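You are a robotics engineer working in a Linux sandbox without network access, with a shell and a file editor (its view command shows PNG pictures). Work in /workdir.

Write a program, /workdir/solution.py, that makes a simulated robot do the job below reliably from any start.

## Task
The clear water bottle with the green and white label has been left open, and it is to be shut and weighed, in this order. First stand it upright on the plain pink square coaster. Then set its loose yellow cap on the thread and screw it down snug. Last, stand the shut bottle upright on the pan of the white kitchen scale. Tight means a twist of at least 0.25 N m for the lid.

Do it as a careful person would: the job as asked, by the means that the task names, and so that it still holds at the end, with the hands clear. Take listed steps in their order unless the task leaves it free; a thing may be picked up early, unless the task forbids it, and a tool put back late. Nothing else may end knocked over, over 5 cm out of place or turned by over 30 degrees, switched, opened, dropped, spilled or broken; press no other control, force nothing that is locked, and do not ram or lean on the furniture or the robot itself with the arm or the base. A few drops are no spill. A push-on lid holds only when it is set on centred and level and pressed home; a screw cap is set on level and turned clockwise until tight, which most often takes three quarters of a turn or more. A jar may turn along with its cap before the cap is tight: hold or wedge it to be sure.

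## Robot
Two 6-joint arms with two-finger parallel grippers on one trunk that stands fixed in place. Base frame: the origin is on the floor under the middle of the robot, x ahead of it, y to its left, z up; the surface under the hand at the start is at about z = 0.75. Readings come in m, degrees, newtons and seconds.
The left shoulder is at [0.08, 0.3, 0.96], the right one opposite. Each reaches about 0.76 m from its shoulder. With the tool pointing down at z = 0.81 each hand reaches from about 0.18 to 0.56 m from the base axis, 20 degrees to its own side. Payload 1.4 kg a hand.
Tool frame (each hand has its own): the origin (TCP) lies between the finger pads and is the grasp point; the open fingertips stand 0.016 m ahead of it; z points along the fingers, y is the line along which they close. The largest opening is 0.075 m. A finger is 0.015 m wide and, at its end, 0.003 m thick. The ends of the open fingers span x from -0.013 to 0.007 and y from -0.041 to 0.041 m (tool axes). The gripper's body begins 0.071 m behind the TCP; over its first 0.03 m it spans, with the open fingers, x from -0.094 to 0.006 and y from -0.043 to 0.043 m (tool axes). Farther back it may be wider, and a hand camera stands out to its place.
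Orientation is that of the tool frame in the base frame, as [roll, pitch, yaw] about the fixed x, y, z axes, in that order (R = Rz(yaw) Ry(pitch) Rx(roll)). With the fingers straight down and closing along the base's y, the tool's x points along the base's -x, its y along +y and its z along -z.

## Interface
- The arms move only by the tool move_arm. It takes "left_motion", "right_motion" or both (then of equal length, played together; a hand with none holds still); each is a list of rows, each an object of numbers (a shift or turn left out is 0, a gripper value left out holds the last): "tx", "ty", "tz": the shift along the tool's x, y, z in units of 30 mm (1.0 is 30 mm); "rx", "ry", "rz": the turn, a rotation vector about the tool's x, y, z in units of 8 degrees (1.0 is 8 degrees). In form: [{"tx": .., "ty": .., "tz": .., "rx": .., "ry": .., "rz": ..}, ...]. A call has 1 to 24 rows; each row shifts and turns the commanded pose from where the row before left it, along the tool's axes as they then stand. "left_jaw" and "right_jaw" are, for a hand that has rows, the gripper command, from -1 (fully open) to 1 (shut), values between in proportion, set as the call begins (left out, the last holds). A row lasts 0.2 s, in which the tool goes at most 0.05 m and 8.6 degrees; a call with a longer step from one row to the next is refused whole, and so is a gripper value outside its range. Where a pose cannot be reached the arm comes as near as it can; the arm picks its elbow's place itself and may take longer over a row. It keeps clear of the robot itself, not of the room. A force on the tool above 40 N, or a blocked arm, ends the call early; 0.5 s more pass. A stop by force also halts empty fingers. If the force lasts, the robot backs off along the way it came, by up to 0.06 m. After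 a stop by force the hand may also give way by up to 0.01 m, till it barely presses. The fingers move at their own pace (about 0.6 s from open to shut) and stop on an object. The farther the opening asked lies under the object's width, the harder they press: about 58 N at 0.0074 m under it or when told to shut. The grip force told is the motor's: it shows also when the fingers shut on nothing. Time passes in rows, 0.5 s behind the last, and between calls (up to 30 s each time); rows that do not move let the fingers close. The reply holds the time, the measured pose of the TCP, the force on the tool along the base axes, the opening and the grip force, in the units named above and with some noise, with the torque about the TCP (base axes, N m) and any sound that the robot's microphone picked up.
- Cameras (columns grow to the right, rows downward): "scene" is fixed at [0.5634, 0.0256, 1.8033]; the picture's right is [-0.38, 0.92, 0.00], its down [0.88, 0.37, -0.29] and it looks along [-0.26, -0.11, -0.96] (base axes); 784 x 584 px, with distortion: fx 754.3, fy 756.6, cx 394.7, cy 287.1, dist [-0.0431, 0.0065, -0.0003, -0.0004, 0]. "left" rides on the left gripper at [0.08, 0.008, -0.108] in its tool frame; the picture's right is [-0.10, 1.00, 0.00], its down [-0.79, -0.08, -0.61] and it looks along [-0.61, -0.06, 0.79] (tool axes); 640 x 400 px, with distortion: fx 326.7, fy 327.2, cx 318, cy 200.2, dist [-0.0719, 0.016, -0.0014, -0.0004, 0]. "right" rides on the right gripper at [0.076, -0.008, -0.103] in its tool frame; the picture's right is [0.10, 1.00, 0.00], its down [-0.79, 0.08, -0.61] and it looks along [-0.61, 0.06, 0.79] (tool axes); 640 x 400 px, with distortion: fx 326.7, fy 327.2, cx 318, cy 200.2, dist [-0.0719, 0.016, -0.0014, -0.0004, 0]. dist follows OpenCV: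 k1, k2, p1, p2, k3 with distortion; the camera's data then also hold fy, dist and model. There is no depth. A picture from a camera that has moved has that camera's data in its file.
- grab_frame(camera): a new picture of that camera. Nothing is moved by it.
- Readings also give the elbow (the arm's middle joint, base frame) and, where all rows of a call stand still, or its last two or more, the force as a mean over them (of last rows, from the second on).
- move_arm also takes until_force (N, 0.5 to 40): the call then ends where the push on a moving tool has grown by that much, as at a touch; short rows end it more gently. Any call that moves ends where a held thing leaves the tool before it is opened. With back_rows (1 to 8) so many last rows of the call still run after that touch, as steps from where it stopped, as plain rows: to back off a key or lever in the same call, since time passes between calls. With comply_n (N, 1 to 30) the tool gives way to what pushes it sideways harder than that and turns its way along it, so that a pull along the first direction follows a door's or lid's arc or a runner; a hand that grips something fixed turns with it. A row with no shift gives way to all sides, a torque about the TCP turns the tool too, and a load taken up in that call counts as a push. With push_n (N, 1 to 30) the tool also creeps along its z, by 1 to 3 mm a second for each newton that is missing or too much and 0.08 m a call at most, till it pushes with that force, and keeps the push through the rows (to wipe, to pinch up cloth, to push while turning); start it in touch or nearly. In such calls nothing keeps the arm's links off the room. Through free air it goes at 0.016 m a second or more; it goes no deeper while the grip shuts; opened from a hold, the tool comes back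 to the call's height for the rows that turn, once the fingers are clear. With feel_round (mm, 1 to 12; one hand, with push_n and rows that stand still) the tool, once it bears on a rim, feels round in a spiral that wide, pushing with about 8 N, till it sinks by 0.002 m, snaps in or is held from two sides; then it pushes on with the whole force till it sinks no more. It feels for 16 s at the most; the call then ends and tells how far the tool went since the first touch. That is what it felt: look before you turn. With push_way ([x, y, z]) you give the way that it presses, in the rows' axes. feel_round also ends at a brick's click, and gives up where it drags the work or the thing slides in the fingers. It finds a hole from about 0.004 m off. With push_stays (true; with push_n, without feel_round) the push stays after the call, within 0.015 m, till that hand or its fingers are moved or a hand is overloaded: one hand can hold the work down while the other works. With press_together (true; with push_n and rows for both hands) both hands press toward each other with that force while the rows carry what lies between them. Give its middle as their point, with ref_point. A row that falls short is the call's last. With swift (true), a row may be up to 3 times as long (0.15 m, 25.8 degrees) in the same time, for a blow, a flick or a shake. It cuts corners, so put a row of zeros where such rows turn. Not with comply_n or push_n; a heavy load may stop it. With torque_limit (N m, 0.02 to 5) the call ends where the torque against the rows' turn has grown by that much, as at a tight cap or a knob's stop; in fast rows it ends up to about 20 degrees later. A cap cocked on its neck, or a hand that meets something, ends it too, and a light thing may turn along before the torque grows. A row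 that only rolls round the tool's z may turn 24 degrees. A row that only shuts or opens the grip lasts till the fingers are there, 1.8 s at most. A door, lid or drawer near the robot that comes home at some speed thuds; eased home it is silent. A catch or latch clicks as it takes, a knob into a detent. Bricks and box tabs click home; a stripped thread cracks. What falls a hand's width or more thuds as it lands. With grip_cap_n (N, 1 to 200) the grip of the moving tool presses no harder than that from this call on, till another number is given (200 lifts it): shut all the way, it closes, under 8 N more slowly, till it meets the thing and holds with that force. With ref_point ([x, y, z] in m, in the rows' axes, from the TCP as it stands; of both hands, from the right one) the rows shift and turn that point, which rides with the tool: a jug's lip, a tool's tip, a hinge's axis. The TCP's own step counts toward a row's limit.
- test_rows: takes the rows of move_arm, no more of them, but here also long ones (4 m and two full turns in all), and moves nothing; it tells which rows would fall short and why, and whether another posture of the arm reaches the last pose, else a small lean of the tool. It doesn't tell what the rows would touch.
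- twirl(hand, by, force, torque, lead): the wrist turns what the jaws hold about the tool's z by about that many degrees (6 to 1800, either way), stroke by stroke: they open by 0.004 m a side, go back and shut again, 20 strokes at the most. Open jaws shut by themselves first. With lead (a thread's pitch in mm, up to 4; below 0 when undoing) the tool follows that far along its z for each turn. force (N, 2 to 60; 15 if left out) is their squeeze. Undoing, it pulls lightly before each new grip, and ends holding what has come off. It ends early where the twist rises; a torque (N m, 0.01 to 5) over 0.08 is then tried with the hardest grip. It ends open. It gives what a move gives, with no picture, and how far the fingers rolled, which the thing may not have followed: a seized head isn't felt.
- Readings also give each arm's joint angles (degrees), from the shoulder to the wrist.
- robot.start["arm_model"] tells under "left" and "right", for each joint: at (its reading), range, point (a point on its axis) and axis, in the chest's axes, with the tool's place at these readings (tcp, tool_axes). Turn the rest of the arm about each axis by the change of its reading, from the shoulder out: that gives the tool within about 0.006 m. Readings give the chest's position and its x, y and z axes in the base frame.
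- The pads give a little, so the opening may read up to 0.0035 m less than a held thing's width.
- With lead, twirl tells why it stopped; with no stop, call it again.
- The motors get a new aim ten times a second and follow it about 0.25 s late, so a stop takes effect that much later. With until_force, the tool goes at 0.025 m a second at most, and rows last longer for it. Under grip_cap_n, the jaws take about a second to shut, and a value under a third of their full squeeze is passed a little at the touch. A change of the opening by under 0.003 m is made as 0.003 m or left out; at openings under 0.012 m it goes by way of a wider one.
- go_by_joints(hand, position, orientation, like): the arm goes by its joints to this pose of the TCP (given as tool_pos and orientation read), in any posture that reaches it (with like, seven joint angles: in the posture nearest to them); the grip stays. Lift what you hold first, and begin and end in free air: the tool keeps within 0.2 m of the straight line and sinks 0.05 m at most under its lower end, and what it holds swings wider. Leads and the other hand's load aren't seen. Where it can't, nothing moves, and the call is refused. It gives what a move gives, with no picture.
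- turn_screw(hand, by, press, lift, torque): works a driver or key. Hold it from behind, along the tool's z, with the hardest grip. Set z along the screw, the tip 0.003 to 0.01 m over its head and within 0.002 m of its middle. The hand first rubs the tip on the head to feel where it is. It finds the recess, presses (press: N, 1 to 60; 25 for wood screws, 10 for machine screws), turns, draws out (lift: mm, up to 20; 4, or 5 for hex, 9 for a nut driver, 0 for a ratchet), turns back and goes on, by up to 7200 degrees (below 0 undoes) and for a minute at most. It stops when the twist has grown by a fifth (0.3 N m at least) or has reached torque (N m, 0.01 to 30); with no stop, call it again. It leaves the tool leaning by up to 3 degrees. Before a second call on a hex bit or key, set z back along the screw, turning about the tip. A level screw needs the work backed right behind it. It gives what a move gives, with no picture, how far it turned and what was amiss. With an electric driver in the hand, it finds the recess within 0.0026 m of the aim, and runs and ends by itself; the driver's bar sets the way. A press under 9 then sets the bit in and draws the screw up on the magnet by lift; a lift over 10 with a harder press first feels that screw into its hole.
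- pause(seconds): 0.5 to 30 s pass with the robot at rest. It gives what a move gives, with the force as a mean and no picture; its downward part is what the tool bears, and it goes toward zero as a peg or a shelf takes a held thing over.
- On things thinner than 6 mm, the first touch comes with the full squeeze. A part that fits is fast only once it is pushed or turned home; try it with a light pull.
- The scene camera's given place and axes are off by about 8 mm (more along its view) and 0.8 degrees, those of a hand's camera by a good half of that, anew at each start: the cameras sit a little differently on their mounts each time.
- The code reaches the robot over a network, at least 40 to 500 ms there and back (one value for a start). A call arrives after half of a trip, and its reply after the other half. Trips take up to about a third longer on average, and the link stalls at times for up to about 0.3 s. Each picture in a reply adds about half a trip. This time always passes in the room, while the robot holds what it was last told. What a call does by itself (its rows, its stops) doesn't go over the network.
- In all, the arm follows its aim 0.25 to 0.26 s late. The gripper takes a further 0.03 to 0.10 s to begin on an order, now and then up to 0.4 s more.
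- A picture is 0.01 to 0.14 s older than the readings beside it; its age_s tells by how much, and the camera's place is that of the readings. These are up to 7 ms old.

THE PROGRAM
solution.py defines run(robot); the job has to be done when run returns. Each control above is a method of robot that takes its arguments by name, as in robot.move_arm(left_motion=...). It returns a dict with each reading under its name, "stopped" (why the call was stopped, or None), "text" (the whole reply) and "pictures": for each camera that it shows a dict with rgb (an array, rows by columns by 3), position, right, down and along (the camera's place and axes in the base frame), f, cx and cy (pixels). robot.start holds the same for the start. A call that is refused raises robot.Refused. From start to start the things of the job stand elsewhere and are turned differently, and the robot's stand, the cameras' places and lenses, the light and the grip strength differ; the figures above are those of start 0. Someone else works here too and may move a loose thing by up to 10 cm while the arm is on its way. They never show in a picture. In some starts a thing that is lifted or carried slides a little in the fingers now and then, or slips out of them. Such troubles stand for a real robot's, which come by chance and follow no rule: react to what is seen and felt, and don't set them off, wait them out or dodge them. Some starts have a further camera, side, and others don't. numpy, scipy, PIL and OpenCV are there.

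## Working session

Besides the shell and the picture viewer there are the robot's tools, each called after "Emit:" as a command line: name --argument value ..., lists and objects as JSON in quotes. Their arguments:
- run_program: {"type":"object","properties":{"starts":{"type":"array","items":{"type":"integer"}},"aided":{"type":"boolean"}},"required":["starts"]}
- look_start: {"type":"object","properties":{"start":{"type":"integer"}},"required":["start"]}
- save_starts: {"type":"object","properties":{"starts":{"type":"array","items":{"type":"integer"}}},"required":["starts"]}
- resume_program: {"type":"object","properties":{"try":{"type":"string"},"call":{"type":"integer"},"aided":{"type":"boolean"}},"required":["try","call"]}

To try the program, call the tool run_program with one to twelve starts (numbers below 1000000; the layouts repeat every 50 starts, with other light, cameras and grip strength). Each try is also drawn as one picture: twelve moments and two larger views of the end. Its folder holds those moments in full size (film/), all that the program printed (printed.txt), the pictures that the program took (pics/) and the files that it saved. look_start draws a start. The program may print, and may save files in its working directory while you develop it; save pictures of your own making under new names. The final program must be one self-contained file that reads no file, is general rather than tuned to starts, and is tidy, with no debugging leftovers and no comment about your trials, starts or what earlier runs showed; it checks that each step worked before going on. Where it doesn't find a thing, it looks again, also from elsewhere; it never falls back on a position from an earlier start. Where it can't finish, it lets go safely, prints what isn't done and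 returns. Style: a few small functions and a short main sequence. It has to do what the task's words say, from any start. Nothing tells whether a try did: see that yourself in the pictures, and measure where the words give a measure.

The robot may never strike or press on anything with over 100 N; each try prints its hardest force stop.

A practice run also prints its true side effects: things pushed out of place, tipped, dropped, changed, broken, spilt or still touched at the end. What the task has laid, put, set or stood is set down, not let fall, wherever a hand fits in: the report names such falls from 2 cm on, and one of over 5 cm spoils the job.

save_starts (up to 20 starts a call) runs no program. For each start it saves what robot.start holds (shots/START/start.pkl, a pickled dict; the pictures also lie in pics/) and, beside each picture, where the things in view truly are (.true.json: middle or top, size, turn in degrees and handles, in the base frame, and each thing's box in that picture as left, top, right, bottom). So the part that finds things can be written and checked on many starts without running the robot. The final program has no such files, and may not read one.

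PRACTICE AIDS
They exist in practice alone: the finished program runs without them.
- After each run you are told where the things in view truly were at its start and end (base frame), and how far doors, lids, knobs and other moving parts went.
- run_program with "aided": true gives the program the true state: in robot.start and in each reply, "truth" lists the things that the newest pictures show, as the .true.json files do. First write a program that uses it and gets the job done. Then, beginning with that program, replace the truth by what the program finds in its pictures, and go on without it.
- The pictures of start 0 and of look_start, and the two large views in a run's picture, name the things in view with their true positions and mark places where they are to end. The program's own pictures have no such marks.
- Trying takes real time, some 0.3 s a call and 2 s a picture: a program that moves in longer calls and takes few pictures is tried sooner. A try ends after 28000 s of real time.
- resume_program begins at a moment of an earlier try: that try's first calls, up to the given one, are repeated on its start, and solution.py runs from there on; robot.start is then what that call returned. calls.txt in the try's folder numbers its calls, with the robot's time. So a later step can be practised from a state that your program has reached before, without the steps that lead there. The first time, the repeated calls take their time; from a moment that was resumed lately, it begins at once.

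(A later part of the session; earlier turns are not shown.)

```bash
cd /workdir/dev; cat src/motion.py
```

```text
def camera_axes(picture):
    return np.array([picture["right"], picture["down"], picture["along"]])


class Arm:
    """One arm with its gripper and camera. Its joint angles are the motors' plus offsets learnt from pictures."""

    JOINTS = [0, 1, 3, 4, 5, 6]
    STIFFNESS = np.array([80, 80, 80, 12.5, 11, 11])  # N m per radian
    FRICTION = np.radians([0.25, 0.6, 0.55, 0.5, 0.4, 0.25])  # by how much each joint trails its command
    DOUBT = np.radians([0.3, 0.8, 0.6, 1.5, 1.5, 2.5])  # by how much each reading may be off
    SPARE = np.radians([5, 5, 15, 5, 6, 5])  # room kept to the ends of each range
    RUN_UP = np.radians([1.2, -2, -1.5, 1.5, 2, 2])  # the detour of a fine shift

    def __init__(self, robot, side, readings):
        self.robot, self.side, self.readings = robot, side, readings
        self.inward = 1 if side == "right" else -1
        model, chest = robot.start["arm_model"][side], np.array(robot.start["chest position"])
        self.q = self.zero = np.radians(model["at"])[self.JOINTS]
        self.limits = np.radians(model["range"])[self.JOINTS].T
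        self.points = np.array(model["point"])[self.JOINTS] + chest
        self.axes = np.array([axis / norm(axis) for axis in np.array(model["axis"])[self.JOINTS]])
        self.tool = np.array(model["tcp"]) + chest, Rotation.from_matrix(np.array(model["tool_axes"]).T).as_matrix()
        self.offsets, self.lead, self.load = np.zeros(6), np.zeros(6), 0.0
        self.sent = p, R = self.reading()
        picture = robot.start["pictures"][side]
        self.mount = (picture["position"] - p) @ R, camera_axes(picture) @ R
        self.lens = self.mount[0]

    def forward(self, q):
        """Position, axes and Jacobian of the tool."""
        R, shift, points, axes = np.eye(3), np.zeros(3), [], []
        for axis, point, angle in zip(self.axes, self.points, q - self.zero):
            points.append(R @ point + shift)
            axes.append(R @ axis)
            step = turn(axis * angle)
            R, shift = R @ step, shift + R @ (point - step @ point)
        p = R @ self.tool[0] + shift
        return p, R @ self.tool[1], np.hstack([np.cross(axes, p - points), axes]).T

    def solve(self, p, R, margin=0.0):
        """Joint angles for a pose, or None where it is out of reach."""
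        q, weight = self.q, np.array([1, 1, 1, 0.2, 0.2, 0.2])
        for _ in range(30):
            at, axes, J = self.forward(q)
            error, J = weight * np.r_[p - at, rotvec(R @ axes.T)], weight[:, None] * J
            if norm(error) < 5e-5:
                room = np.minimum(q - self.offsets - self.limits[0], self.limits[1] - q + self.offsets)
                return q if all(room > margin * self.SPARE) else None
            step = np.linalg.solve(J.T @ J + 1e-4 * np.eye(6), J.T @ error)
            q = q + step * min(1, 0.4 / np.abs(step).max())
            q[2] = max(q[2], 0.05)
        return None

    def reaches(self, p, R, margin=1.0):
        return self.solve(p, R, margin) is not None

    def read(self, name):
        return np.array(self.readings[f"{self.side}_{name}"])

    def reading(self):
        return self.read("tool_pos"), Rotation.from_euler("xyz", self.read("orientation"), degrees=True).as_matrix()

    def corrected(self, p, R):
        (p1, R1, _), (p0, R0, _) = self.forward(self.q), self.forward(self.q - self.offsets)
        return p + p1 - p0, R1 @ R0.T @ R

    def pose(self):
        """Where the tool is."""
        return self.corrected(*self.reading())

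    def aim(self):
        """Where the tool was told to be."""
        return self.forward(self.q)[:2]

    def heading(self):
        return np.degrees(np.arctan2(*self.aim()[1][:2, 1] * [-1, 1]))

    def heading_to(self, point):
        return np.degrees(np.arctan2(*(point - self.points[0])[1::-1]))

    def line(self, p, R, speed):
        """Joint angles along an eased straight line, or along a joint move where the line leaves the reach."""
        p0, R0 = self.aim()
        spin = rotvec(R @ R0.T)
        count = int(max(norm(p - p0), 0.3 * norm(spin)) / speed / 0.2) + 2
        shares = 0.5 - 0.5 * np.cos(np.pi * np.arange(1, count + 1) / count)
        path = [self.solve(p0 + share * (p - p0), turn(share * spin) @ R0) for share in shares]
        if path[-1] is None:
            raise Trouble(f"the {self.side} hand does not reach {p.round(2)}")
        if any(q is None for q in path):
            return [self.q + share * (path[-1] - self.q) for share in shares]
        return path

    def rows_to(self, q):
        """Rows that bring the joints to q, leading them by their friction and by their sag under the load."""
        self.lead = np.clip(self.lead + 4 * (q - self.q), -self.FRICTION, self.FRICTION)
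        self.q = q
        p, R, _ = self.forward(q - self.offsets + self.lead + self.load * self.forward(q)[2][2] / self.STIFFNESS)
        shift, spin = (p - self.sent[0]) @ self.sent[1], rotvec(self.sent[1].T @ R)
        self.sent = p, R
        parts = int(max(norm(shift) / 0.048, np.degrees(norm(spin)) / 8.4)) + 1
        steps = [np.r_[turn(-spin * i / parts) @ shift / 0.03, np.degrees(spin) / 8] / parts for i in range(parts)]
        return [dict(zip(("tx", "ty", "tz", "rx", "ry", "rz"), step.tolist())) for step in steps]

    def send(self, rows, more=False, **options):
        """Run rows. Where they end early, as at a knock or when a held thing slips out, the step is given up."""
        self.readings.update(self.robot.move_arm(**{f"{self.side}_motion": rows}, **options))
        if self.readings["stopped"] or "short by" in self.readings["text"]:
            shortfall = norm(self.sent[0] - self.reading()[0])
            self.q = np.radians(self.read("joint angles"))[self.JOINTS] + self.offsets
            self.sent, self.lead = self.reading(), np.zeros(6)
            if self.readings["stopped"] or shortfall > 0.02 or more:
                raise Trouble(f"the {self.side} arm was stopped: {self.readings['stopped'] or 'it fell short'}")

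    def play(self, path):
        rows = [row for q in path for row in self.rows_to(q)]
        for first_row in range(0, len(rows), 24):
            self.send(rows[first_row:first_row + 24], more=first_row + 24 < len(rows))

    def move(self, p, R=None, speed=0.12):
        self.play(self.line(p, self.aim()[1] if R is None else R, speed))

    def move_toward(self, p, tilt, speed):
        """Go as far as the arm reaches toward a place and a tilt."""
        (p0, R0), R = self.aim(), self.aim()[1] if tilt is None else tool_axes(self.heading(), tilt)
        poses = ((p0 + share * (p - p0), turn(share * rotvec(R @ R0.T)) @ R0) for share in np.linspace(1, 0, 9))
        self.move(*next((pose for pose in poses if self.reaches(*pose, 0.1)), (p0, R0)), speed)

    def nudge(self, shift):
        """A fine shift, by way of a rise and a new descent, so that friction holds each joint back alike every time."""
        p, R = self.aim()
        q = self.line(p + shift, R, 1.0)[-1]
        self.play([q + share * self.RUN_UP for share in (0.5, 1, 1, 0.9, 0.65, 0.35, 0.1, 0)])

    def swing(self, pivot, angle):
        """Turn the hand about the upright through the pivot."""
        p, R = self.aim()
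        spins = [turn(np.radians(part) * UP) for part in np.linspace(0, angle, int(abs(angle) / 6) + 2)[1:]]
        path = [self.solve(pivot + spin @ (p - pivot), spin @ R) for spin in spins]
        self.play([q for q in path if q is not None] or [self.q])

    def overhead(self, p, heading):
        """A pose clear of all that stands on the table, over p or drawn back from it."""
        poses = ((np.r_[p[:2], SAFE_HEIGHT] - back * unit(self.heading_to(p)), tool_axes(heading, tilt))
                 for back in np.arange(0, 0.3, 0.015) for tilt in (35, 48, 25))
        return first((pose for pose in poses if self.reaches(*pose)), "the air over the table")

    def travel(self, p, heading, tilt, speed=0.25):
        """Go up, across and down."""
        if self.aim()[0][2] < SAFE_HEIGHT - 0.04:
            self.move(*self.overhead(self.aim()[0], self.heading()), speed)
        if p[2] < SAFE_HEIGHT - 0.04:
            self.move(*self.overhead(p, heading), speed)
        self.move(p, tool_axes(heading, tilt), speed)

    def park(self):
        """Go out of the way, and give the pose anew so that the robot's command is the one kept here."""
        self.travel(np.array([0.26, -0.5 * self.inward, 1.04]), -10 * self.inward, 27)
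        p, R, _ = self.forward(self.q - self.offsets)
        angles = Rotation.from_matrix(R).as_euler("xyz", degrees=True).tolist()
        with suppress(self.robot.Refused):
            self.readings.update(self.robot.go_by_joints(hand=self.side, position=p.tolist(), orientation=angles))
            self.sent = p, R

    def grip(self, gap, force=25):
        """Set the opening, and tell the one reached."""
        rows = [{"tx": 0.0}] * (7 if gap < self.read("finger_gap") - 0.005 else 2)
        self.send(rows, grip_cap_n=force, **{f"{self.side}_jaw": 1 - 2 * gap / OPEN})
        return self.read("finger_gap")

    def picture(self):
        """A picture is older than the readings beside it, so the hand first rests for longer than that."""
        time.sleep(0.25)
        return self.robot.grab_frame(camera=self.side)["pictures"][self.side]

    def look(self):
        picture = self.picture()
        R = camera_axes(picture).T @ self.mount[1]
        p, R = self.corrected(picture["position"] - R @ self.mount[0], R)
        return View(picture, p + R @ self.lens, self.mount[1] @ R.T)

    def sight(self, thing, guess, reach):
        """Where a thing is. It stands level at a known height, so what it shows otherwise is the joints' error."""
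        view = self.look()
        pose = view.find(thing, guess, [reach, reach, min(0.05, 0.7 * reach)], 0.16)
        p, _, J = self.forward(self.q)
        shifts = J[:3] + np.cross(J[3:].T, pose[:3] - p).T
        along = (pose[:3] - view.position) * [1, 1, 0] / norm((pose[:3] - view.position)[:2])
        noise = np.array([0.003, 0.1 if thing is LABEL else 0.01])
        effects = np.array([shifts[2], along @ J[3:]]) * self.DOUBT / noise[:, None]
        errors = np.array([guess[2] - pose[2], along @ np.cross(upward(pose), UP)]) / noise
        change = self.DOUBT * (effects.T @ np.linalg.solve(effects @ effects.T + np.eye(2), errors))
        self.offsets, self.q = self.offsets + change, self.q + change
        return np.r_[(pose[:3] + shifts @ change)[:2], guess[2]]

    def find_lens(self):
        """The camera's true place on the hand follows from where it shows the open fingertips."""
        score, pose = View(self.picture(), *self.mount).match(FINGERS, np.zeros(3), 0.018, 0.0)
        if score > FINGERS.least_score:
            self.lens = self.mount[0] - pose[:3]
```

```bash
cd /workdir/dev; cat src/task.py; cat src/head.py; cat fake.py
```

```text
BOTTLE_WEIGHT, BOTTLE_FORCE = 4.9, 55  # N
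BOTTLE_SQUEEZE, BOTTLE_HELD, CAP_FREE = 0.053, 0.056, 0.05  # openings of the fingers
CARRY_HEIGHT, CARRY_SAG = 0.017, 0.005
LABEL_TO_GRIP, LABEL_TO_HOLD, LABEL_TO_RING = 0.043 * UP, 0.024 * UP, (RING_HEIGHT - LABEL_LOW) * UP
CAP_HOVER, CAP_SEATED = 0.027, 0.015  # heights of the cap's middle over the ring
FINGER_CORNER = np.array([0.007, 0, 0.016])
TIGHT = 0.45  # N m as read: the 0.25 asked for, and the joints' friction on top
ROUNDS = 10


class Job:
    """The two arms, and what is known so far. The bottle's place is the middle of its label's foot."""

    def __init__(self, robot):
        readings = dict(robot.start)
        self.robot, self.left, self.right = robot, Arm(robot, "left", readings), Arm(robot, "right", readings)
        self.places, self.bottle, self.misled = {}, None, False
        self.cap_grip, self.capped, self.steps_done = None, False, 0


# Looking for things

def fixed_view(job, camera="scene"):
    picture = job.robot.grab_frame(camera=camera)["pictures"][camera]
    return View(picture, np.array(picture["position"]), camera_axes(picture))


def views(job, fixed):
    """Views from one place after another, each with the doubt about its height."""
    for camera in sorted(set(job.robot.start["pictures"]) - {"left", "right"}) if fixed else ():
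        yield fixed_view(job, camera), 0.0 if camera == "scene" else 0.01
    for inward, out, tilt in ((30, 0.26, 33), (10, 0.21, 17), (40, 0.21, 17), (52, 0.26, 33), (8, 0.26, 33)):
        for arm in (job.right, job.left):
            arm.travel(np.r_[arm.points[0][:2], 1.06] + out * unit(arm.inward * inward), arm.inward * inward, tilt)
            view = arm.look()
            arm.park()
            yield view, 0.04


def survey(job, thing, middle=(0.47, 0), reach=(0.25, 0.48)):
    """Roughly where a thing is, looking from elsewhere till one view shows it clearly or two agree."""
    sightings = {}
    for view, doubt in views(job, thing is not BOTTLE):
        sought = seen_aslant(thing) if doubt else thing
        score, pose = view.match(sought, np.r_[middle, thing.height], np.r_[reach, doubt], 3 * doubt)
        place = np.r_[pose[:2], thing.height]
        if score > sought.least_score:
            agreeing = [earlier for earlier in sightings.values() if norm(earlier - place) < 0.08]
            if agreeing or score > (0.3 if thing is BOTTLE else 0.42):
                return (agreeing + [place])[0]
            sightings[score] = place
    if not sightings:
        raise Trouble(f"the {thing.name} is nowhere to be seen")
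    return sightings[max(sightings)]


def follow(job, view, target):
    """Whether the target shows where it was, or clearly near by, which is then noted as its place."""
    for reach, least in ((0.008, target.least_score), (0.13, 0.43)):
        score, pose = view.match(target, job.places[target], reach * LEVEL, 0.0)
        if score > least:
            if reach > 0.1:
                job.places[target] = pose[:3]
            return True
    return False


def find_target(job, target):
    if target not in job.places:
        job.places[target] = survey(job, target)
    elif not follow(job, fixed_view(job), target):
        job.places[target] = survey(job, target, job.places.pop(target)[:2], (0.13, 0.13))
    return job.places[target]


def bottle_from_above(job, view, guess, reach):
    """The bottle's place as its cap shows it or, while it is open, its ring; None if that does not show."""
    for thing, rise in [(CAP_AFAR, 0.009)] * job.capped + [(MOUTH, 0.002)]:
        score, pose = view.match(thing, guess + LABEL_TO_RING + rise * UP, reach * LEVEL, 0.0)
        if score > thing.least_score:
            return np.r_[pose[:2], guess[2]]
    return None


def find_bottle(job, target):
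    """Where the bottle stands, on the target or the table: as the scene camera shows it, unless that has misled."""
    on_target, bottle = job.places[target] + LABEL_LOW * UP, None
    if not job.misled:
        view = fixed_view(job)
        ahead = np.array([0.56, 0, BOTTLE.height])
        for guess, reach in ((on_target, 0.04), (job.bottle, 0.12), (ahead, 0.3)):
            if bottle is None and guess is not None:
                bottle = bottle_from_above(job, view, guess, reach)
    if bottle is None:
        bottle = survey(job, BOTTLE, (0.52, 0), (0.32, 0.48))
    job.misled = False
    job.bottle = np.r_[bottle[:2], BOTTLE.height]
    return np.r_[bottle[:2], on_target[2]] if norm((bottle - on_target) * LEVEL) < 0.07 else job.bottle


def stand_off(arm, point, height, backs, headings, tilts):
    """The first posture in reach that faces a point from some way back."""
    spots = ((np.r_[point[:2], height] - back * unit(heading), heading, tilt)
             for back in backs for heading in headings for tilt in tilts)
    return first((spot for spot in spots if arm.reaches(spot[0], tool_axes(*spot[1:]))), "a place to look from")


# The bottle

def side_poses(arm, point, tilts=(76, 82, 87)):
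    """Headings and tilts with which the hand can come at the bottle, take it and lift it, the best first."""
    point = np.r_[point[:2], BOTTLE.height] + LABEL_TO_GRIP
    for margin, beyond in ((1.0, 0.01), (0.3, -0.008)):
        for tilt in tilts if beyond > 0 else tilts[::-1]:
            for heading in arm.heading_to(point) + arm.inward * fanned(5, 70):
                shifts = 0.05 * UP + beyond * unit(heading), -0.06 * unit(heading)
                if all(arm.reaches(point + shift, tool_axes(heading, tilt), margin) for shift in shifts):
                    yield heading, tilt


def side_pose(*where):
    return first(side_poses(*where), "the bottle from the side")


def look_from(arm, thing, bottle, height, backs, tilts):
    """Face the bottle, and tell its place and how far from the expected one the hand sees it."""
    heading, _ = next(side_poses(arm, bottle), (arm.heading_to(bottle), None))
    arm.travel(*stand_off(arm, bottle, height, backs, heading + arm.inward * fanned(10, 40), tilts))
    expected, bottle = bottle - arm.aim()[0], arm.sight(thing, bottle, 0.12)
    return bottle, norm(bottle - arm.aim()[0] - expected)


def face_bottle(arm, bottle):
    """Look at the bottle from above, then from low down and ever nearer, and tell where it is."""
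    low, backs = bottle[2] + 0.135, np.arange(0.135, 0.33, 0.02)
    bottle, _ = look_from(arm, BOTTLE, bottle, 1.04, backs + 0.035, (22, 29, 36))
    bottle, _ = look_from(arm, BOTTLE_NEAR, bottle, low, np.r_[0.175, 0.155, backs], (50,))
    for attempt in (1, 2, 3):
        bottle, surprise = look_from(arm, BOTTLE_NEAR, bottle, low, backs, (50,))
        if surprise < 0.017 * attempt:
            return bottle
    raise Trouble("the bottle's place stays in doubt")


def grasp_bottle(arm, bottle, rise):
    """Close in on the bottle from the side, looking anew at each stage, shut the fingers on it, and tell their tilt."""
    heading, tilt = side_pose(arm, bottle)
    R = tool_axes(heading, tilt)
    arm.move(bottle + rise - 0.06 * unit(heading), R)
    bottle = arm.sight(LABEL, bottle, 0.06)
    for back in (0.03, 0.0):
        spots = (bottle + rise - (back + short) * unit(heading) for short in np.arange(0, 0.011, 0.002))
        spots = (p for p in spots if arm.reaches(p + 0.04 * UP + 0.002 * unit(heading), R, 0))
        arm.move(first(spots, "the bottle"), R, 0.06)
        bottle = arm.look().find(LABEL, bottle, [0.012, 0.012, 0.005], 0.12)[:3]
    if not BOTTLE_HELD < arm.grip(BOTTLE_SQUEEZE, BOTTLE_FORCE) < 0.068:
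        raise Trouble("the fingers missed the bottle")
    return tilt


def label_in_hand(arm):
    return arm.look().find(LABEL, arm.pose()[0] - LABEL_TO_GRIP - 0.01 * UP, [0.015, 0.015, 0.025], 0.14)[:3]


def carry(job, arm, target, tilt):
    """Take the held bottle to just over the target, and tell how high over it the bottle hangs.

    It goes in stages, which make up for slides in the fingers and for a moved target.
    """
    height, shift = target.height + CARRY_HEIGHT + LABEL_LOW, np.zeros(3)
    label = label_in_hand(arm)
    arm.load = BOTTLE_WEIGHT
    arm.move(arm.aim()[0] + (height + CARRY_SAG - label[2]) * UP, speed=0.04)
    for _ in range(10):
        label, view = label_in_hand(arm) - CARRY_SAG * UP, fixed_view(job)
        seen = bottle_from_above(job, view, label + shift, 0.05)
        shift = shift if seen is None else seen - label
        job.bottle = np.r_[(label + shift)[:2], BOTTLE.height]
        follow(job, view, target)
        way = (job.places[target] - label - shift) * LEVEL
        if norm(way) < 0.005:
            break
        p = arm.pose()[0] + way * min(1, 0.11 / norm(way)) + (height - label[2]) * UP
        arm.move(p, tool_axes(side_pose(arm, p, (tilt,))[0] if norm(way) > 0.02 else arm.heading(), tilt), 0.025)
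    return label_in_hand(arm)[2] - LABEL_LOW - target.height


def set_down(arm, drop):
    """Lower the bottle, then stop bearing its weight till the hand sinks no more."""
    arm.move(arm.aim()[0] - drop * UP, speed=0.025)
    arm.load = 0.0
    for _ in range(5):
        p = arm.pose()[0]
        arm.move(p)
        if p[2] - arm.pose()[0][2] < 0.004:
            return


def back_off(arm):
    away = -unit(arm.heading())
    arm.grip(OPEN)
    arm.move_toward(arm.pose()[0] + 0.06 * away, None, 0.05)
    arm.move_toward(arm.aim()[0] + 0.06 * UP + 0.04 * away, 55, 0.12)


def stand_on(job, target, tolerance):
    """Move the bottle till it is seen standing in the middle of the target, and tell where it stands."""
    for attempt in range(4):
        place, bottle = find_target(job, target), find_bottle(job, target)
        if norm((place - bottle) * LEVEL) < tolerance * (1 + attempt / 4):
            return bottle
        arms = (arm for arm in (job.right, job.left) if any(side_poses(arm, bottle)) and any(side_poses(arm, place)))
        arm = first(arms, "both the bottle and its place")
        job.misled = True
        bottle = face_bottle(arm, bottle)
        job.misled = False
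        tilt = grasp_bottle(arm, bottle, LABEL_TO_GRIP)
        set_down(arm, carry(job, arm, target, tilt))
        back_off(arm)
        arm.park()
    raise Trouble(f"the bottle is not in the middle of the {target.name}")


# The cap

def hand_at_cap(cap, heading, tilt, depth=0.002):
    """The pose in which the lowest corners of the fingertips lie this deep under the cap's middle."""
    R = tool_axes(heading, tilt)
    return cap - 0.003 * unit(heading) - depth * UP - R @ FINGER_CORNER, R


def plan_stroke(arm, neck, limit):
    """First heading, tilt and angle of the longest clockwise stroke in reach that begins under the limit."""
    plans, shifts = [], (0.01 * UP, 0.04 * UP + 0.008 * unit(arm.heading_to(neck)))
    for tilt in (30, 35, 40, 45, 50):
        headings = [heading for heading in arm.heading_to(neck) + np.arange(-45, 46, 5) if heading < limit
                    and all(arm.reaches(*hand_at_cap(neck + shift, heading, tilt), 0.7) for shift in shifts)]
        if len(headings) > 3:
            plans.append((min(round(np.ptp(headings)), 40), -tilt, max(headings), min(np.ptp(headings), 60)))
    _, tilt, heading, angle = first(sorted(plans, reverse=True), "the neck")
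    return heading, -tilt, angle


def cap_in_hand(arm, view):
    p, R = arm.pose()
    return view.find(CAP_NEAR, p + R @ [0.003, 0, 0.016], 0.012, 0.05)[:3]


def take_hold(arm, thing, cap, posture, depth, force):
    """Centre the open fingers on the cap, shut them, and tell where the cap is."""
    for attempt in range(6):
        seen = arm.look().find(thing, cap, [0.015, 0.015, 0.007], 0.02)[:3]
        cap = seen if norm(seen - cap) > 0.005 else (seen + cap) / 2
        error = hand_at_cap(cap, *posture, depth)[0] - arm.pose()[0]
        if norm(error[:2]) < 0.0028 and abs(error[2]) < 0.0022 + 0.0003 * attempt:
            break
        arm.nudge(error * (1 if norm(error) > 0.006 else 0.8))
    if not 0.026 < arm.grip(0.0, force) < 0.035:
        raise Trouble("the fingers missed the cap")
    return cap


def hover_over_cap(arm, cap, bottle, tilt):
    """Bring the hand over the cap from a side that is clear of the bottle, and tell the cap's place and the heading."""
    def clearance(heading):
        return min(0.1, *(norm((cap + along * unit(heading) - bottle)[:2]) for along in np.linspace(-0.25, 0.04, 15)))

    for _ in range(4):
        headings = [h for h in arm.heading_to(cap) + fanned(10, 60) if arm.reaches(*hand_at_cap(cap, h, tilt))]
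        heading = first(sorted(headings, key=clearance, reverse=True), "the cap")
        arm.travel(cap + 0.11 * UP - 0.04 * unit(heading), heading, 25)
        seen = arm.look().find(CAP, cap, [0.12, 0.12, 0.03], 0.05)[:3]
        if norm((seen - cap)[:2]) < 0.04:
            return seen, heading
        cap = np.r_[seen[:2], cap[2]]
    raise Trouble("the cap's place stays in doubt")


def pick_cap(job, arm, cap, bottle, tilt):
    """Take the cap with the fingers leaning as they will over the bottle, so that it stays level."""
    seen, heading = hover_over_cap(arm, cap, bottle, tilt)
    arm.grip(0.058)
    for rise in (0.025, 0.008):
        arm.move(*hand_at_cap(seen + rise * UP, heading, tilt), 0.06)
        seen = arm.look().find(CAP_NEAR, seen, 0.02, 0.05)[:3]
    arm.move(arm.aim()[0] + hand_at_cap(seen, heading, tilt)[0] - arm.pose()[0], speed=0.02)
    take_hold(arm, CAP_NEAR, seen, (heading, tilt), 0.002, 25)
    job.cap_grip, job.capped = (arm.aim()[0], heading, tilt), True
    arm.move(arm.aim()[0] + 0.015 * UP, speed=0.03)
    p, R = arm.pose()
    beyond_tips = ((cap_in_hand(arm, arm.look()) - p) @ R - FINGER_CORNER) @ [0.85, 0, 0.53]
    if beyond_tips > 0.0042 or arm.read("finger_gap") < 0.029:
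        raise Trouble("the cap sits badly in the fingers")


def cap_to_ring(arm, watcher, bottle, neck):
    """From the held cap to the ring on the neck. Each of the two cameras tells the part across its line of sight."""
    view, side = arm.look(), watcher.look()
    cap, ring = cap_in_hand(arm, view), view.find(RING, neck, [0.008, 0.008, 0.0025], 0.03)[:3]
    body = side.find(AXIS, bottle, 0.018, 0.1)
    skirt = body[:3] + (LABEL_TO_RING[2] + CAP_HOVER) * upward(body)
    for reach in (0.018, [0.002, 0.002, 0.007]):
        skirt = side.find(CAP_SKIRT, skirt, reach, 0.0)[:3]
        over = body[:3] + (skirt - body[:3])[2] * upward(body)
        ways = np.cross(UP, [cap - view.position, skirt - side.position])
        level = np.linalg.solve(ways[:, :2], [ways[0] @ (ring - cap), ways[1] @ (over - skirt)])
        skirt[:2] = over[:2] - level
    return np.r_[level, (body[:3] + LABEL_TO_RING - skirt)[2]]


def seat_cap(arm, watcher, bottle, neck, heading, tilt):
    """Centre the cap over the neck and lower it. If it stays on the rim, make up for its drift and try again."""
    arm.travel(hand_at_cap(neck + (CAP_HOVER + 0.008) * UP, heading, tilt)[0], heading, tilt, 0.12)
    neck = arm.look().find(RING, neck, [0.015, 0.015, 0.008], 0.03)[:3]
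    drifts = [-0.0007 * unit(heading)]
    for descent in range(10):
        lead = (np.mean(drifts, axis=0) + 0.0001 * descent * RANDOM.normal(size=3)) * LEVEL + CAP_HOVER * UP
        for attempt in range(12):
            above = cap_to_ring(arm, watcher, bottle, neck)
            error = above + lead
            if norm(error[:2]) < 0.0007 + 0.0001 * attempt and abs(error[2]) < 0.004:
                break
            arm.nudge(error * (1 if norm(error) > 0.006 else 0.75))
        drop = (CAP_HOVER - error[2] - CAP_SEATED + 0.002) * UP
        arm.move(arm.aim()[0] - drop, speed=0.012)
        below = cap_to_ring(arm, watcher, bottle, neck)
        if norm(below[:2]) < 0.003 and -below[2] < CAP_SEATED + 0.003:
            return
        drifts.append(np.clip(below - above, -0.0025, 0.0025))
        arm.move(arm.aim()[0] + drop, speed=0.02)
        arm.nudge(np.zeros(3))
    raise Trouble("the cap does not go onto the neck")


def screw_down(arm, cap, heading, tilt, angle):
    """Turn the cap clockwise, stroke by stroke, till the twist on the hand shows that it is tight."""
    steps = int(angle / 10)
    for turned in np.arange(0, 900, angle):
        cap = take_hold(arm, CAP_TOP, cap, (heading, tilt), 0.004, 25 if turned < 450 else 35)
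        pivot = cap + arm.aim()[0] - arm.pose()[0]
        for _ in range(steps):
            arm.swing(pivot, -angle / steps)
            if arm.read("torque")[2] > TIGHT:
                return
        arm.grip(CAP_FREE)
        arm.swing(pivot, angle)
    raise Trouble("the cap does not come tight")


def inspect_neck(job, arm, bottle, limit):
    """Look at the bottle with the hand that is to turn: is the cap on, where is the neck, and which stroke fits."""
    heading, tilt, _ = plan_stroke(arm, bottle + LABEL_TO_RING, limit)
    arm.travel(*stand_off(arm, bottle, 1.06 - 0.003 * tilt, (0.1, 0.08, 0.13), heading + fanned(10, 40), (tilt,)))
    neck = arm.sight(BOTTLE, bottle, 0.07) + LABEL_TO_RING
    stroke = plan_stroke(arm, neck, limit)
    if job.capped:
        job.capped = bool(arm.look().match(CAP_TOP, neck + 0.012 * UP, [0.008, 0.008, 0.005], 0.03)[0] > SURE)
    arm.park()
    return neck, stroke


def shut_bottle(job, bottle):
    """The left hand sets the cap on and turns it. The right one first watches it, and then holds the bottle."""
    holder, turner = job.right, job.left
    neck, (heading, tilt, angle) = inspect_neck(job, turner, bottle, side_pose(holder, bottle)[0] - 50)
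    cap = None if job.capped else survey(job, CAP)
    bottle = face_bottle(holder, bottle)
    if job.capped:
        turner.grip(CAP_FREE)
        turner.travel(hand_at_cap(neck + CAP_HOVER * UP, heading, tilt)[0], heading, tilt)
    else:
        pick_cap(job, turner, cap, bottle, tilt)
        seat_cap(turner, holder, bottle, neck, heading, tilt)
        job.cap_grip = None
        turner.grip(CAP_FREE)
    grasp_bottle(holder, bottle, LABEL_TO_HOLD)
    screw_down(turner, neck + CAP_SEATED * UP, heading, tilt, angle)
    turner.grip(OPEN)
    turner.park()
    back_off(holder)
    holder.park()


# The job

def let_go(job):
    """Put down what the hands still hold, and draw them back."""
    for arm in (job.left, job.right):
        gap = arm.read("finger_gap")
        if job.cap_grip and arm is job.left and gap > 0.026:
            if norm(arm.aim()[0] - job.cap_grip[0]) > 0.03:
                arm.travel(job.cap_grip[0] + 0.02 * UP, *job.cap_grip[1:], 0.12)
            arm.move(job.cap_grip[0], speed=0.02)
            job.capped = False
        if arm.load and gap > BOTTLE_HELD:
            set_down(arm, 0.02)
        job.cap_grip, arm.load = None, 0.0
        if arm.aim()[1][2, 2] > -0.45:
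            back_off(arm)
        arm.grip(OPEN)
        arm.park()


def work(job):
    """The three steps. Till the cap is tight, each new round first makes sure of the bottle on the coaster."""
    if job.steps_done < 2:
        job.steps_done = 0
        bottle = stand_on(job, COASTER, 0.01)
        job.steps_done = 1
        shut_bottle(job, bottle)
        job.steps_done = 2
    stand_on(job, SCALE, 0.02)


def run(robot):
    job = Job(robot)
    job.left.find_lens()
    job.right.find_lens()
    for _ in range(ROUNDS):
        try:
            let_go(job)
            return work(job)
        except (Trouble, robot.Refused) as trouble:
            print(f"Trouble: {trouble}")
    with suppress(Trouble, robot.Refused):
        let_go(job)
    steps = "stand the bottle on the coaster", "screw the cap on", "stand the bottle on the scale"
    print("Not done:", ", ".join(steps[job.steps_done:]))
"""Stand the bottle on the coaster, screw its cap on, and stand it on the scale.

The arms are soft and their readings are some degrees off, so every fine move is steered by
the hand cameras, which match the outlines of the things and measure them against each other.
"""
import time
from collections import namedtuple
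from contextlib import suppress

import cv2
import numpy as np
from scipy.spatial.transform import Rotation

TABLE, SAFE_HEIGHT, OPEN = 0.75, 1.05, 0.075

# Sizes of the bottle and its cap in m, heights from the bottle's foot
LABEL_LOW, LABEL_HIGH, BODY_RADIUS = 0.0615, 0.1108, 0.032
RING_HEIGHT, RING_RADIUS, RING_HALF = 0.199, 0.0161, 0.0018
CAP_RADIUS, CAP_HALF, CAP_ROUND = 0.0154, 0.0064, 0.0008

UP, LEVEL = np.array([0.0, 0.0, 1.0]), np.array([1.0, 1.0, 0.0])
RANDOM = np.random.default_rng(0)
norm = np.linalg.norm


class Trouble(Exception):
    """A step did not come off."""


def unit(heading):
    return np.array([np.cos(np.radians(heading)), np.sin(np.radians(heading)), 0.0])


def turn(vector):
    return cv2.Rodrigues(np.asarray(vector, float))[0]


def rotvec(matrix):
    return Rotation.from_matrix(matrix).as_rotvec()


def tool_axes(heading, tilt):
    """Fingers closing level, leaning by tilt from straight down toward heading."""
    return Rotation.from_euler("ZY", [heading, -tilt], degrees=True).as_matrix() @ np.diag([-1.0, 1.0, -1.0])


def upward(pose):
    """The axis of a matched thing, whose pose is x, y, z, yaw, lean along x, lean along y."""
    return np.r_[pose[4:], 1] / norm(np.r_[pose[4:], 1])


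def first(choices, what):
    """The first of some postures, if there is one."""
    for choice in choices:
        return choice
    raise Trouble(f"no posture reaches {what}")


def fanned(step, widest):
    """0, step, -step, 2 step, ..."""
    return np.array(sorted(range(widest, -widest - 1, -step), key=abs))
"""Kinematic dry run over the layouts: vision returns the truth, the arms follow exactly."""
import sys;sys.path.insert(0,'/workdir/dev')
from vt import *
import io,contextlib,traceback
src=open('/workdir/dev/src/task.py').read();exec(src)
ROUNDS=1;true_miss=true_offset=lambda *a:0
def dry(n,jit):
    T=start_truth(n);rb=Fake(n);job=Job(rb);rng=np.random.default_rng(n+int(jit*1e4))
    J=lambda:np.r_[rng.uniform(-1,1,2)*jit,0]
    W=dict(b=np.r_[T['water bottle']['centre'][:2],BOTTLE.height]+J(),cap=np.array(T['lid']['centre'])+J(),held=None,n=0)
    P={COASTER:np.r_[T['pink pulp coaster']['centre'][:2],COASTER.height]+J(),SCALE:np.r_[T['kitchen scale pan']['top'][:2],SCALE.height]+J()}
    def send(s,rows,**o):
        if W['held']: W['b']=W['held'].aim()[0]-LABEL_TO_GRIP
    Arm.send=send;Arm.pose=lambda s:s.aim()
    Arm.park=lambda s:s.travel(np.array([0.26,-0.5*s.inward,1.04]),-10*s.inward,27)
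    Arm.picture=None
    def grip(s,gap,force=25):
        side=s.aim()[1][2,2]>-.45
        if side: W['held']=None if gap>.06 else s
        return .061 if side and gap<.06 else gap or .031
    Arm.grip=grip;Arm.sight=lambda s,t,g,r:g
    def read(s,n): W["n"]+=1;return .031 if n=="finger_gap" else np.array([0,0,(W["n"]>12)*1.])
    Arm.read=read
    class V:
        def find(s,t,c,r,l=0): return np.r_[c,0,0,0]
        def match(s,t,c,r,l=0): return 0,0
    Arm.look=lambda s:V()
    G=globals();G['fixed_view']=lambda *a:V();G['check_cap']=lambda j:0;G['follow']=lambda *a:True
    G['survey']=lambda job,t,*a:W['cap'] if t is CAP else P[t]
    G['bottle_from_above']=lambda j,v,g,r:W['b'];G['label_in_hand']=lambda a:W['b']
    def c2r(arm,w,b,neck):
        p,R=arm.aim();return neck-(p+R@[.007,0,.016]+.003*unit(arm.heading())+.002*UP)
    G['cap_to_ring']=c2r
    try:
        with contextlib.redirect_stdout(io.StringIO()):
            job.left.park();job.right.park();work(job)
    except Exception as e: return f"{n} {e} "+'>'.join(f.name for f in traceback.extract_tb(e.__traceback__)[1:])+f" b{W['b'][:2]*100} cap{W['cap'][:2]*100}"
if __name__=='__main__':
    from multiprocessing import Pool
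    with Pool(2) as Q:
        for jit in map(float,sys.argv[1:]): print('jitter',jit);print('\n'.join(r for r in Q.starmap(dry,[(n,jit) for n in range(50)]) if r))
```

```bash
cd /workdir; cat runs/044_start1046/printed.txt; head -c 6000 runs/044_start1046/calls.txt; echo; tail -30 runs/044_start1046/calls.txt | cut -c1-200; cd dev; time python3 fake.py 0 0.015 0.03
```

```text
Trouble: no posture reaches the air over the table
Trouble: no posture reaches the air over the table
Trouble: no posture reaches the air over the table
Trouble: no posture reaches the air over the table
Trouble: no posture reaches the air over the table
Trouble: no posture reaches the air over the table
Trouble: no posture reaches the air over the table
Trouble: no posture reaches the air over the table
Trouble: no posture reaches the air over the table
Trouble: no posture reaches the air over the table
Not done: screw the cap on, stand the bottle on the scale
1 0.4 s grab_frame
2 1.4 s grab_frame
3 3.1 s move_arm
4 5.4 s move_arm
5 7.8 s move_arm
6 8.7 s go_by_joints
7 9.8 s move_arm
8 12.2 s move_arm
9 14.5 s move_arm
10 15.4 s go_by_joints
11 15.6 s grab_frame
12 16.4 s grab_frame
13 20.9 s move_arm
14 21.4 s grab_frame
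15 23.3 s move_arm
16 24.8 s move_arm
17 25.3 s grab_frame
18 27.6 s move_arm
19 28.8 s move_arm
20 30.3 s move_arm
21 30.8 s grab_frame
22 33.7 s move_arm
23 34.2 s grab_frame
24 36.6 s move_arm
25 37.0 s grab_frame
26 39.2 s move_arm
27 39.7 s grab_frame
28 42.7 s move_arm
29 43.2 s grab_frame
30 45.6 s move_arm
31 46.1 s grab_frame
32 47.0 s grab_frame
33 53.3 s move_arm
34 53.8 s grab_frame
35 54.7 s grab_frame
36 61.3 s move_arm
37 61.7 s grab_frame
38 62.6 s grab_frame
39 69.0 s move_arm
40 69.4 s grab_frame
41 70.3 s grab_frame
42 74.8 s move_arm
43 75.3 s grab_frame
44 76.2 s grab_frame
45 78.1 s grab_frame
46 80.7 s move_arm
47 81.8 s move_arm
48 83.1 s move_arm
49 85.2 s move_arm
50 87.2 s move_arm
51 88.7 s move_arm
52 93.1 s move_arm
53 94.0 s go_by_joints
54 94.2 s grab_frame
55 95.1 s grab_frame
56 97.2 s move_arm
57 98.3 s move_arm
58 99.2 s go_by_joints
59 100.3 s move_arm
60 101.5 s move_arm
61 102.5 s go_by_joints
62 102.8 s grab_frame
63 103.6 s grab_frame
64 105.7 s move_arm
65 106.8 s move_arm
66 107.7 s go_by_joints
67 108.8 s move_arm
68 110.0 s move_arm
69 110.9 s go_by_joints
70 111.1 s grab_frame
71 112.0 s grab_frame
72 114.1 s move_arm
73 115.2 s move_arm
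74 116.2 s go_by_joints
75 117.2 s move_arm
76 118.4 s move_arm
77 119.3 s go_by_joints
78 119.5 s grab_frame
79 120.3 s grab_frame
80 122.4 s move_arm
81 123.5 s move_arm
82 124.4 s go_by_joints
83 125.5 s move_arm
84 126.7 s move_arm
85 127.6 s go_by_joints
86 127.8 s grab_frame
87 128.7 s grab_frame
88 130.8 s move_arm
89 131.9 s move_arm
90 132.8 s go_by_joints
91 134.0 s move_arm
92 135.1 s move_arm
93 136.1 s go_by_joints
94 136.3 s grab_frame
95 137.1 s grab_frame
96 139.1 s move_arm
97 140.2 s move_arm
98 141.1 s go_by_joints
99 142.3 s move_arm
100 143.4 s move_arm
101 144.3 s go_by_joints
102 144.5 s grab_frame
103 145.4 s grab_frame
104 147.4 s move_arm
105 148.6 s move_arm
106 149.5 s go_by_joints
107 150.6 s move_arm
108 151.8 s move_arm
109 152.7 s go_by_joints
110 152.9 s grab_frame
111 153.7 s grab_frame
112 155.8 s move_arm
113 156.9 s move_arm
114 157.8 s go_by_joints
115 158.9 s move_arm
116 160.0 s move_arm
117 161.0 s go_by_joints
118 161.2 s grab_frame
119 162.0 s grab_frame
120 164.1 s move_arm
121 165.2 s move_arm
122 166.1 s go_by_joints
123 167.2 s move_arm
124 168.3 s move_arm
125 169.2 s go_by_joints
126 169.4 s grab_frame
127 170.3 s grab_frame
128 172.4 s move_arm
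129 173.6 s move_arm
130 174.5 s go_by_joints
131 175.6 s move_arm
132 176.7 s move_arm
133 177.7 s go_by_joints

104 147.4 s move_arm
105 148.6 s move_arm
106 149.5 s go_by_joints
107 150.6 s move_arm
108 151.8 s move_arm
109 152.7 s go_by_joints
110 152.9 s grab_frame
111 153.7 s grab_frame
112 155.8 s move_arm
113 156.9 s move_arm
114 157.8 s go_by_joints
115 158.9 s move_arm
116 160.0 s move_arm
117 161.0 s go_by_joints
118 161.2 s grab_frame
119 162.0 s grab_frame
120 164.1 s move_arm
121 165.2 s move_arm
122 166.1 s go_by_joints
123 167.2 s move_arm
124 168.3 s move_arm
125 169.2 s go_by_joints
126 169.4 s grab_frame
127 170.3 s grab_frame
128 172.4 s move_arm
129 173.6 s move_arm
130 174.5 s go_by_joints
131 175.6 s move_arm
132 176.7 s move_arm
133 177.7 s go_by_joints
jitter 0.0
44 no posture reaches the air over the table work>shut_bottle>pick_cap>hover_over_cap>travel>overhead>first b[43.8 24.4] cap[34.1 27. ]
jitter 0.015
44 no posture reaches the air over the table work>shut_bottle>pick_cap>hover_over_cap>travel>overhead>first b[43.7 25.8] cap[33.4 26.9]
jitter 0.03

real	1m37.615s
user	2m51.938s
sys	0m0.382s
```

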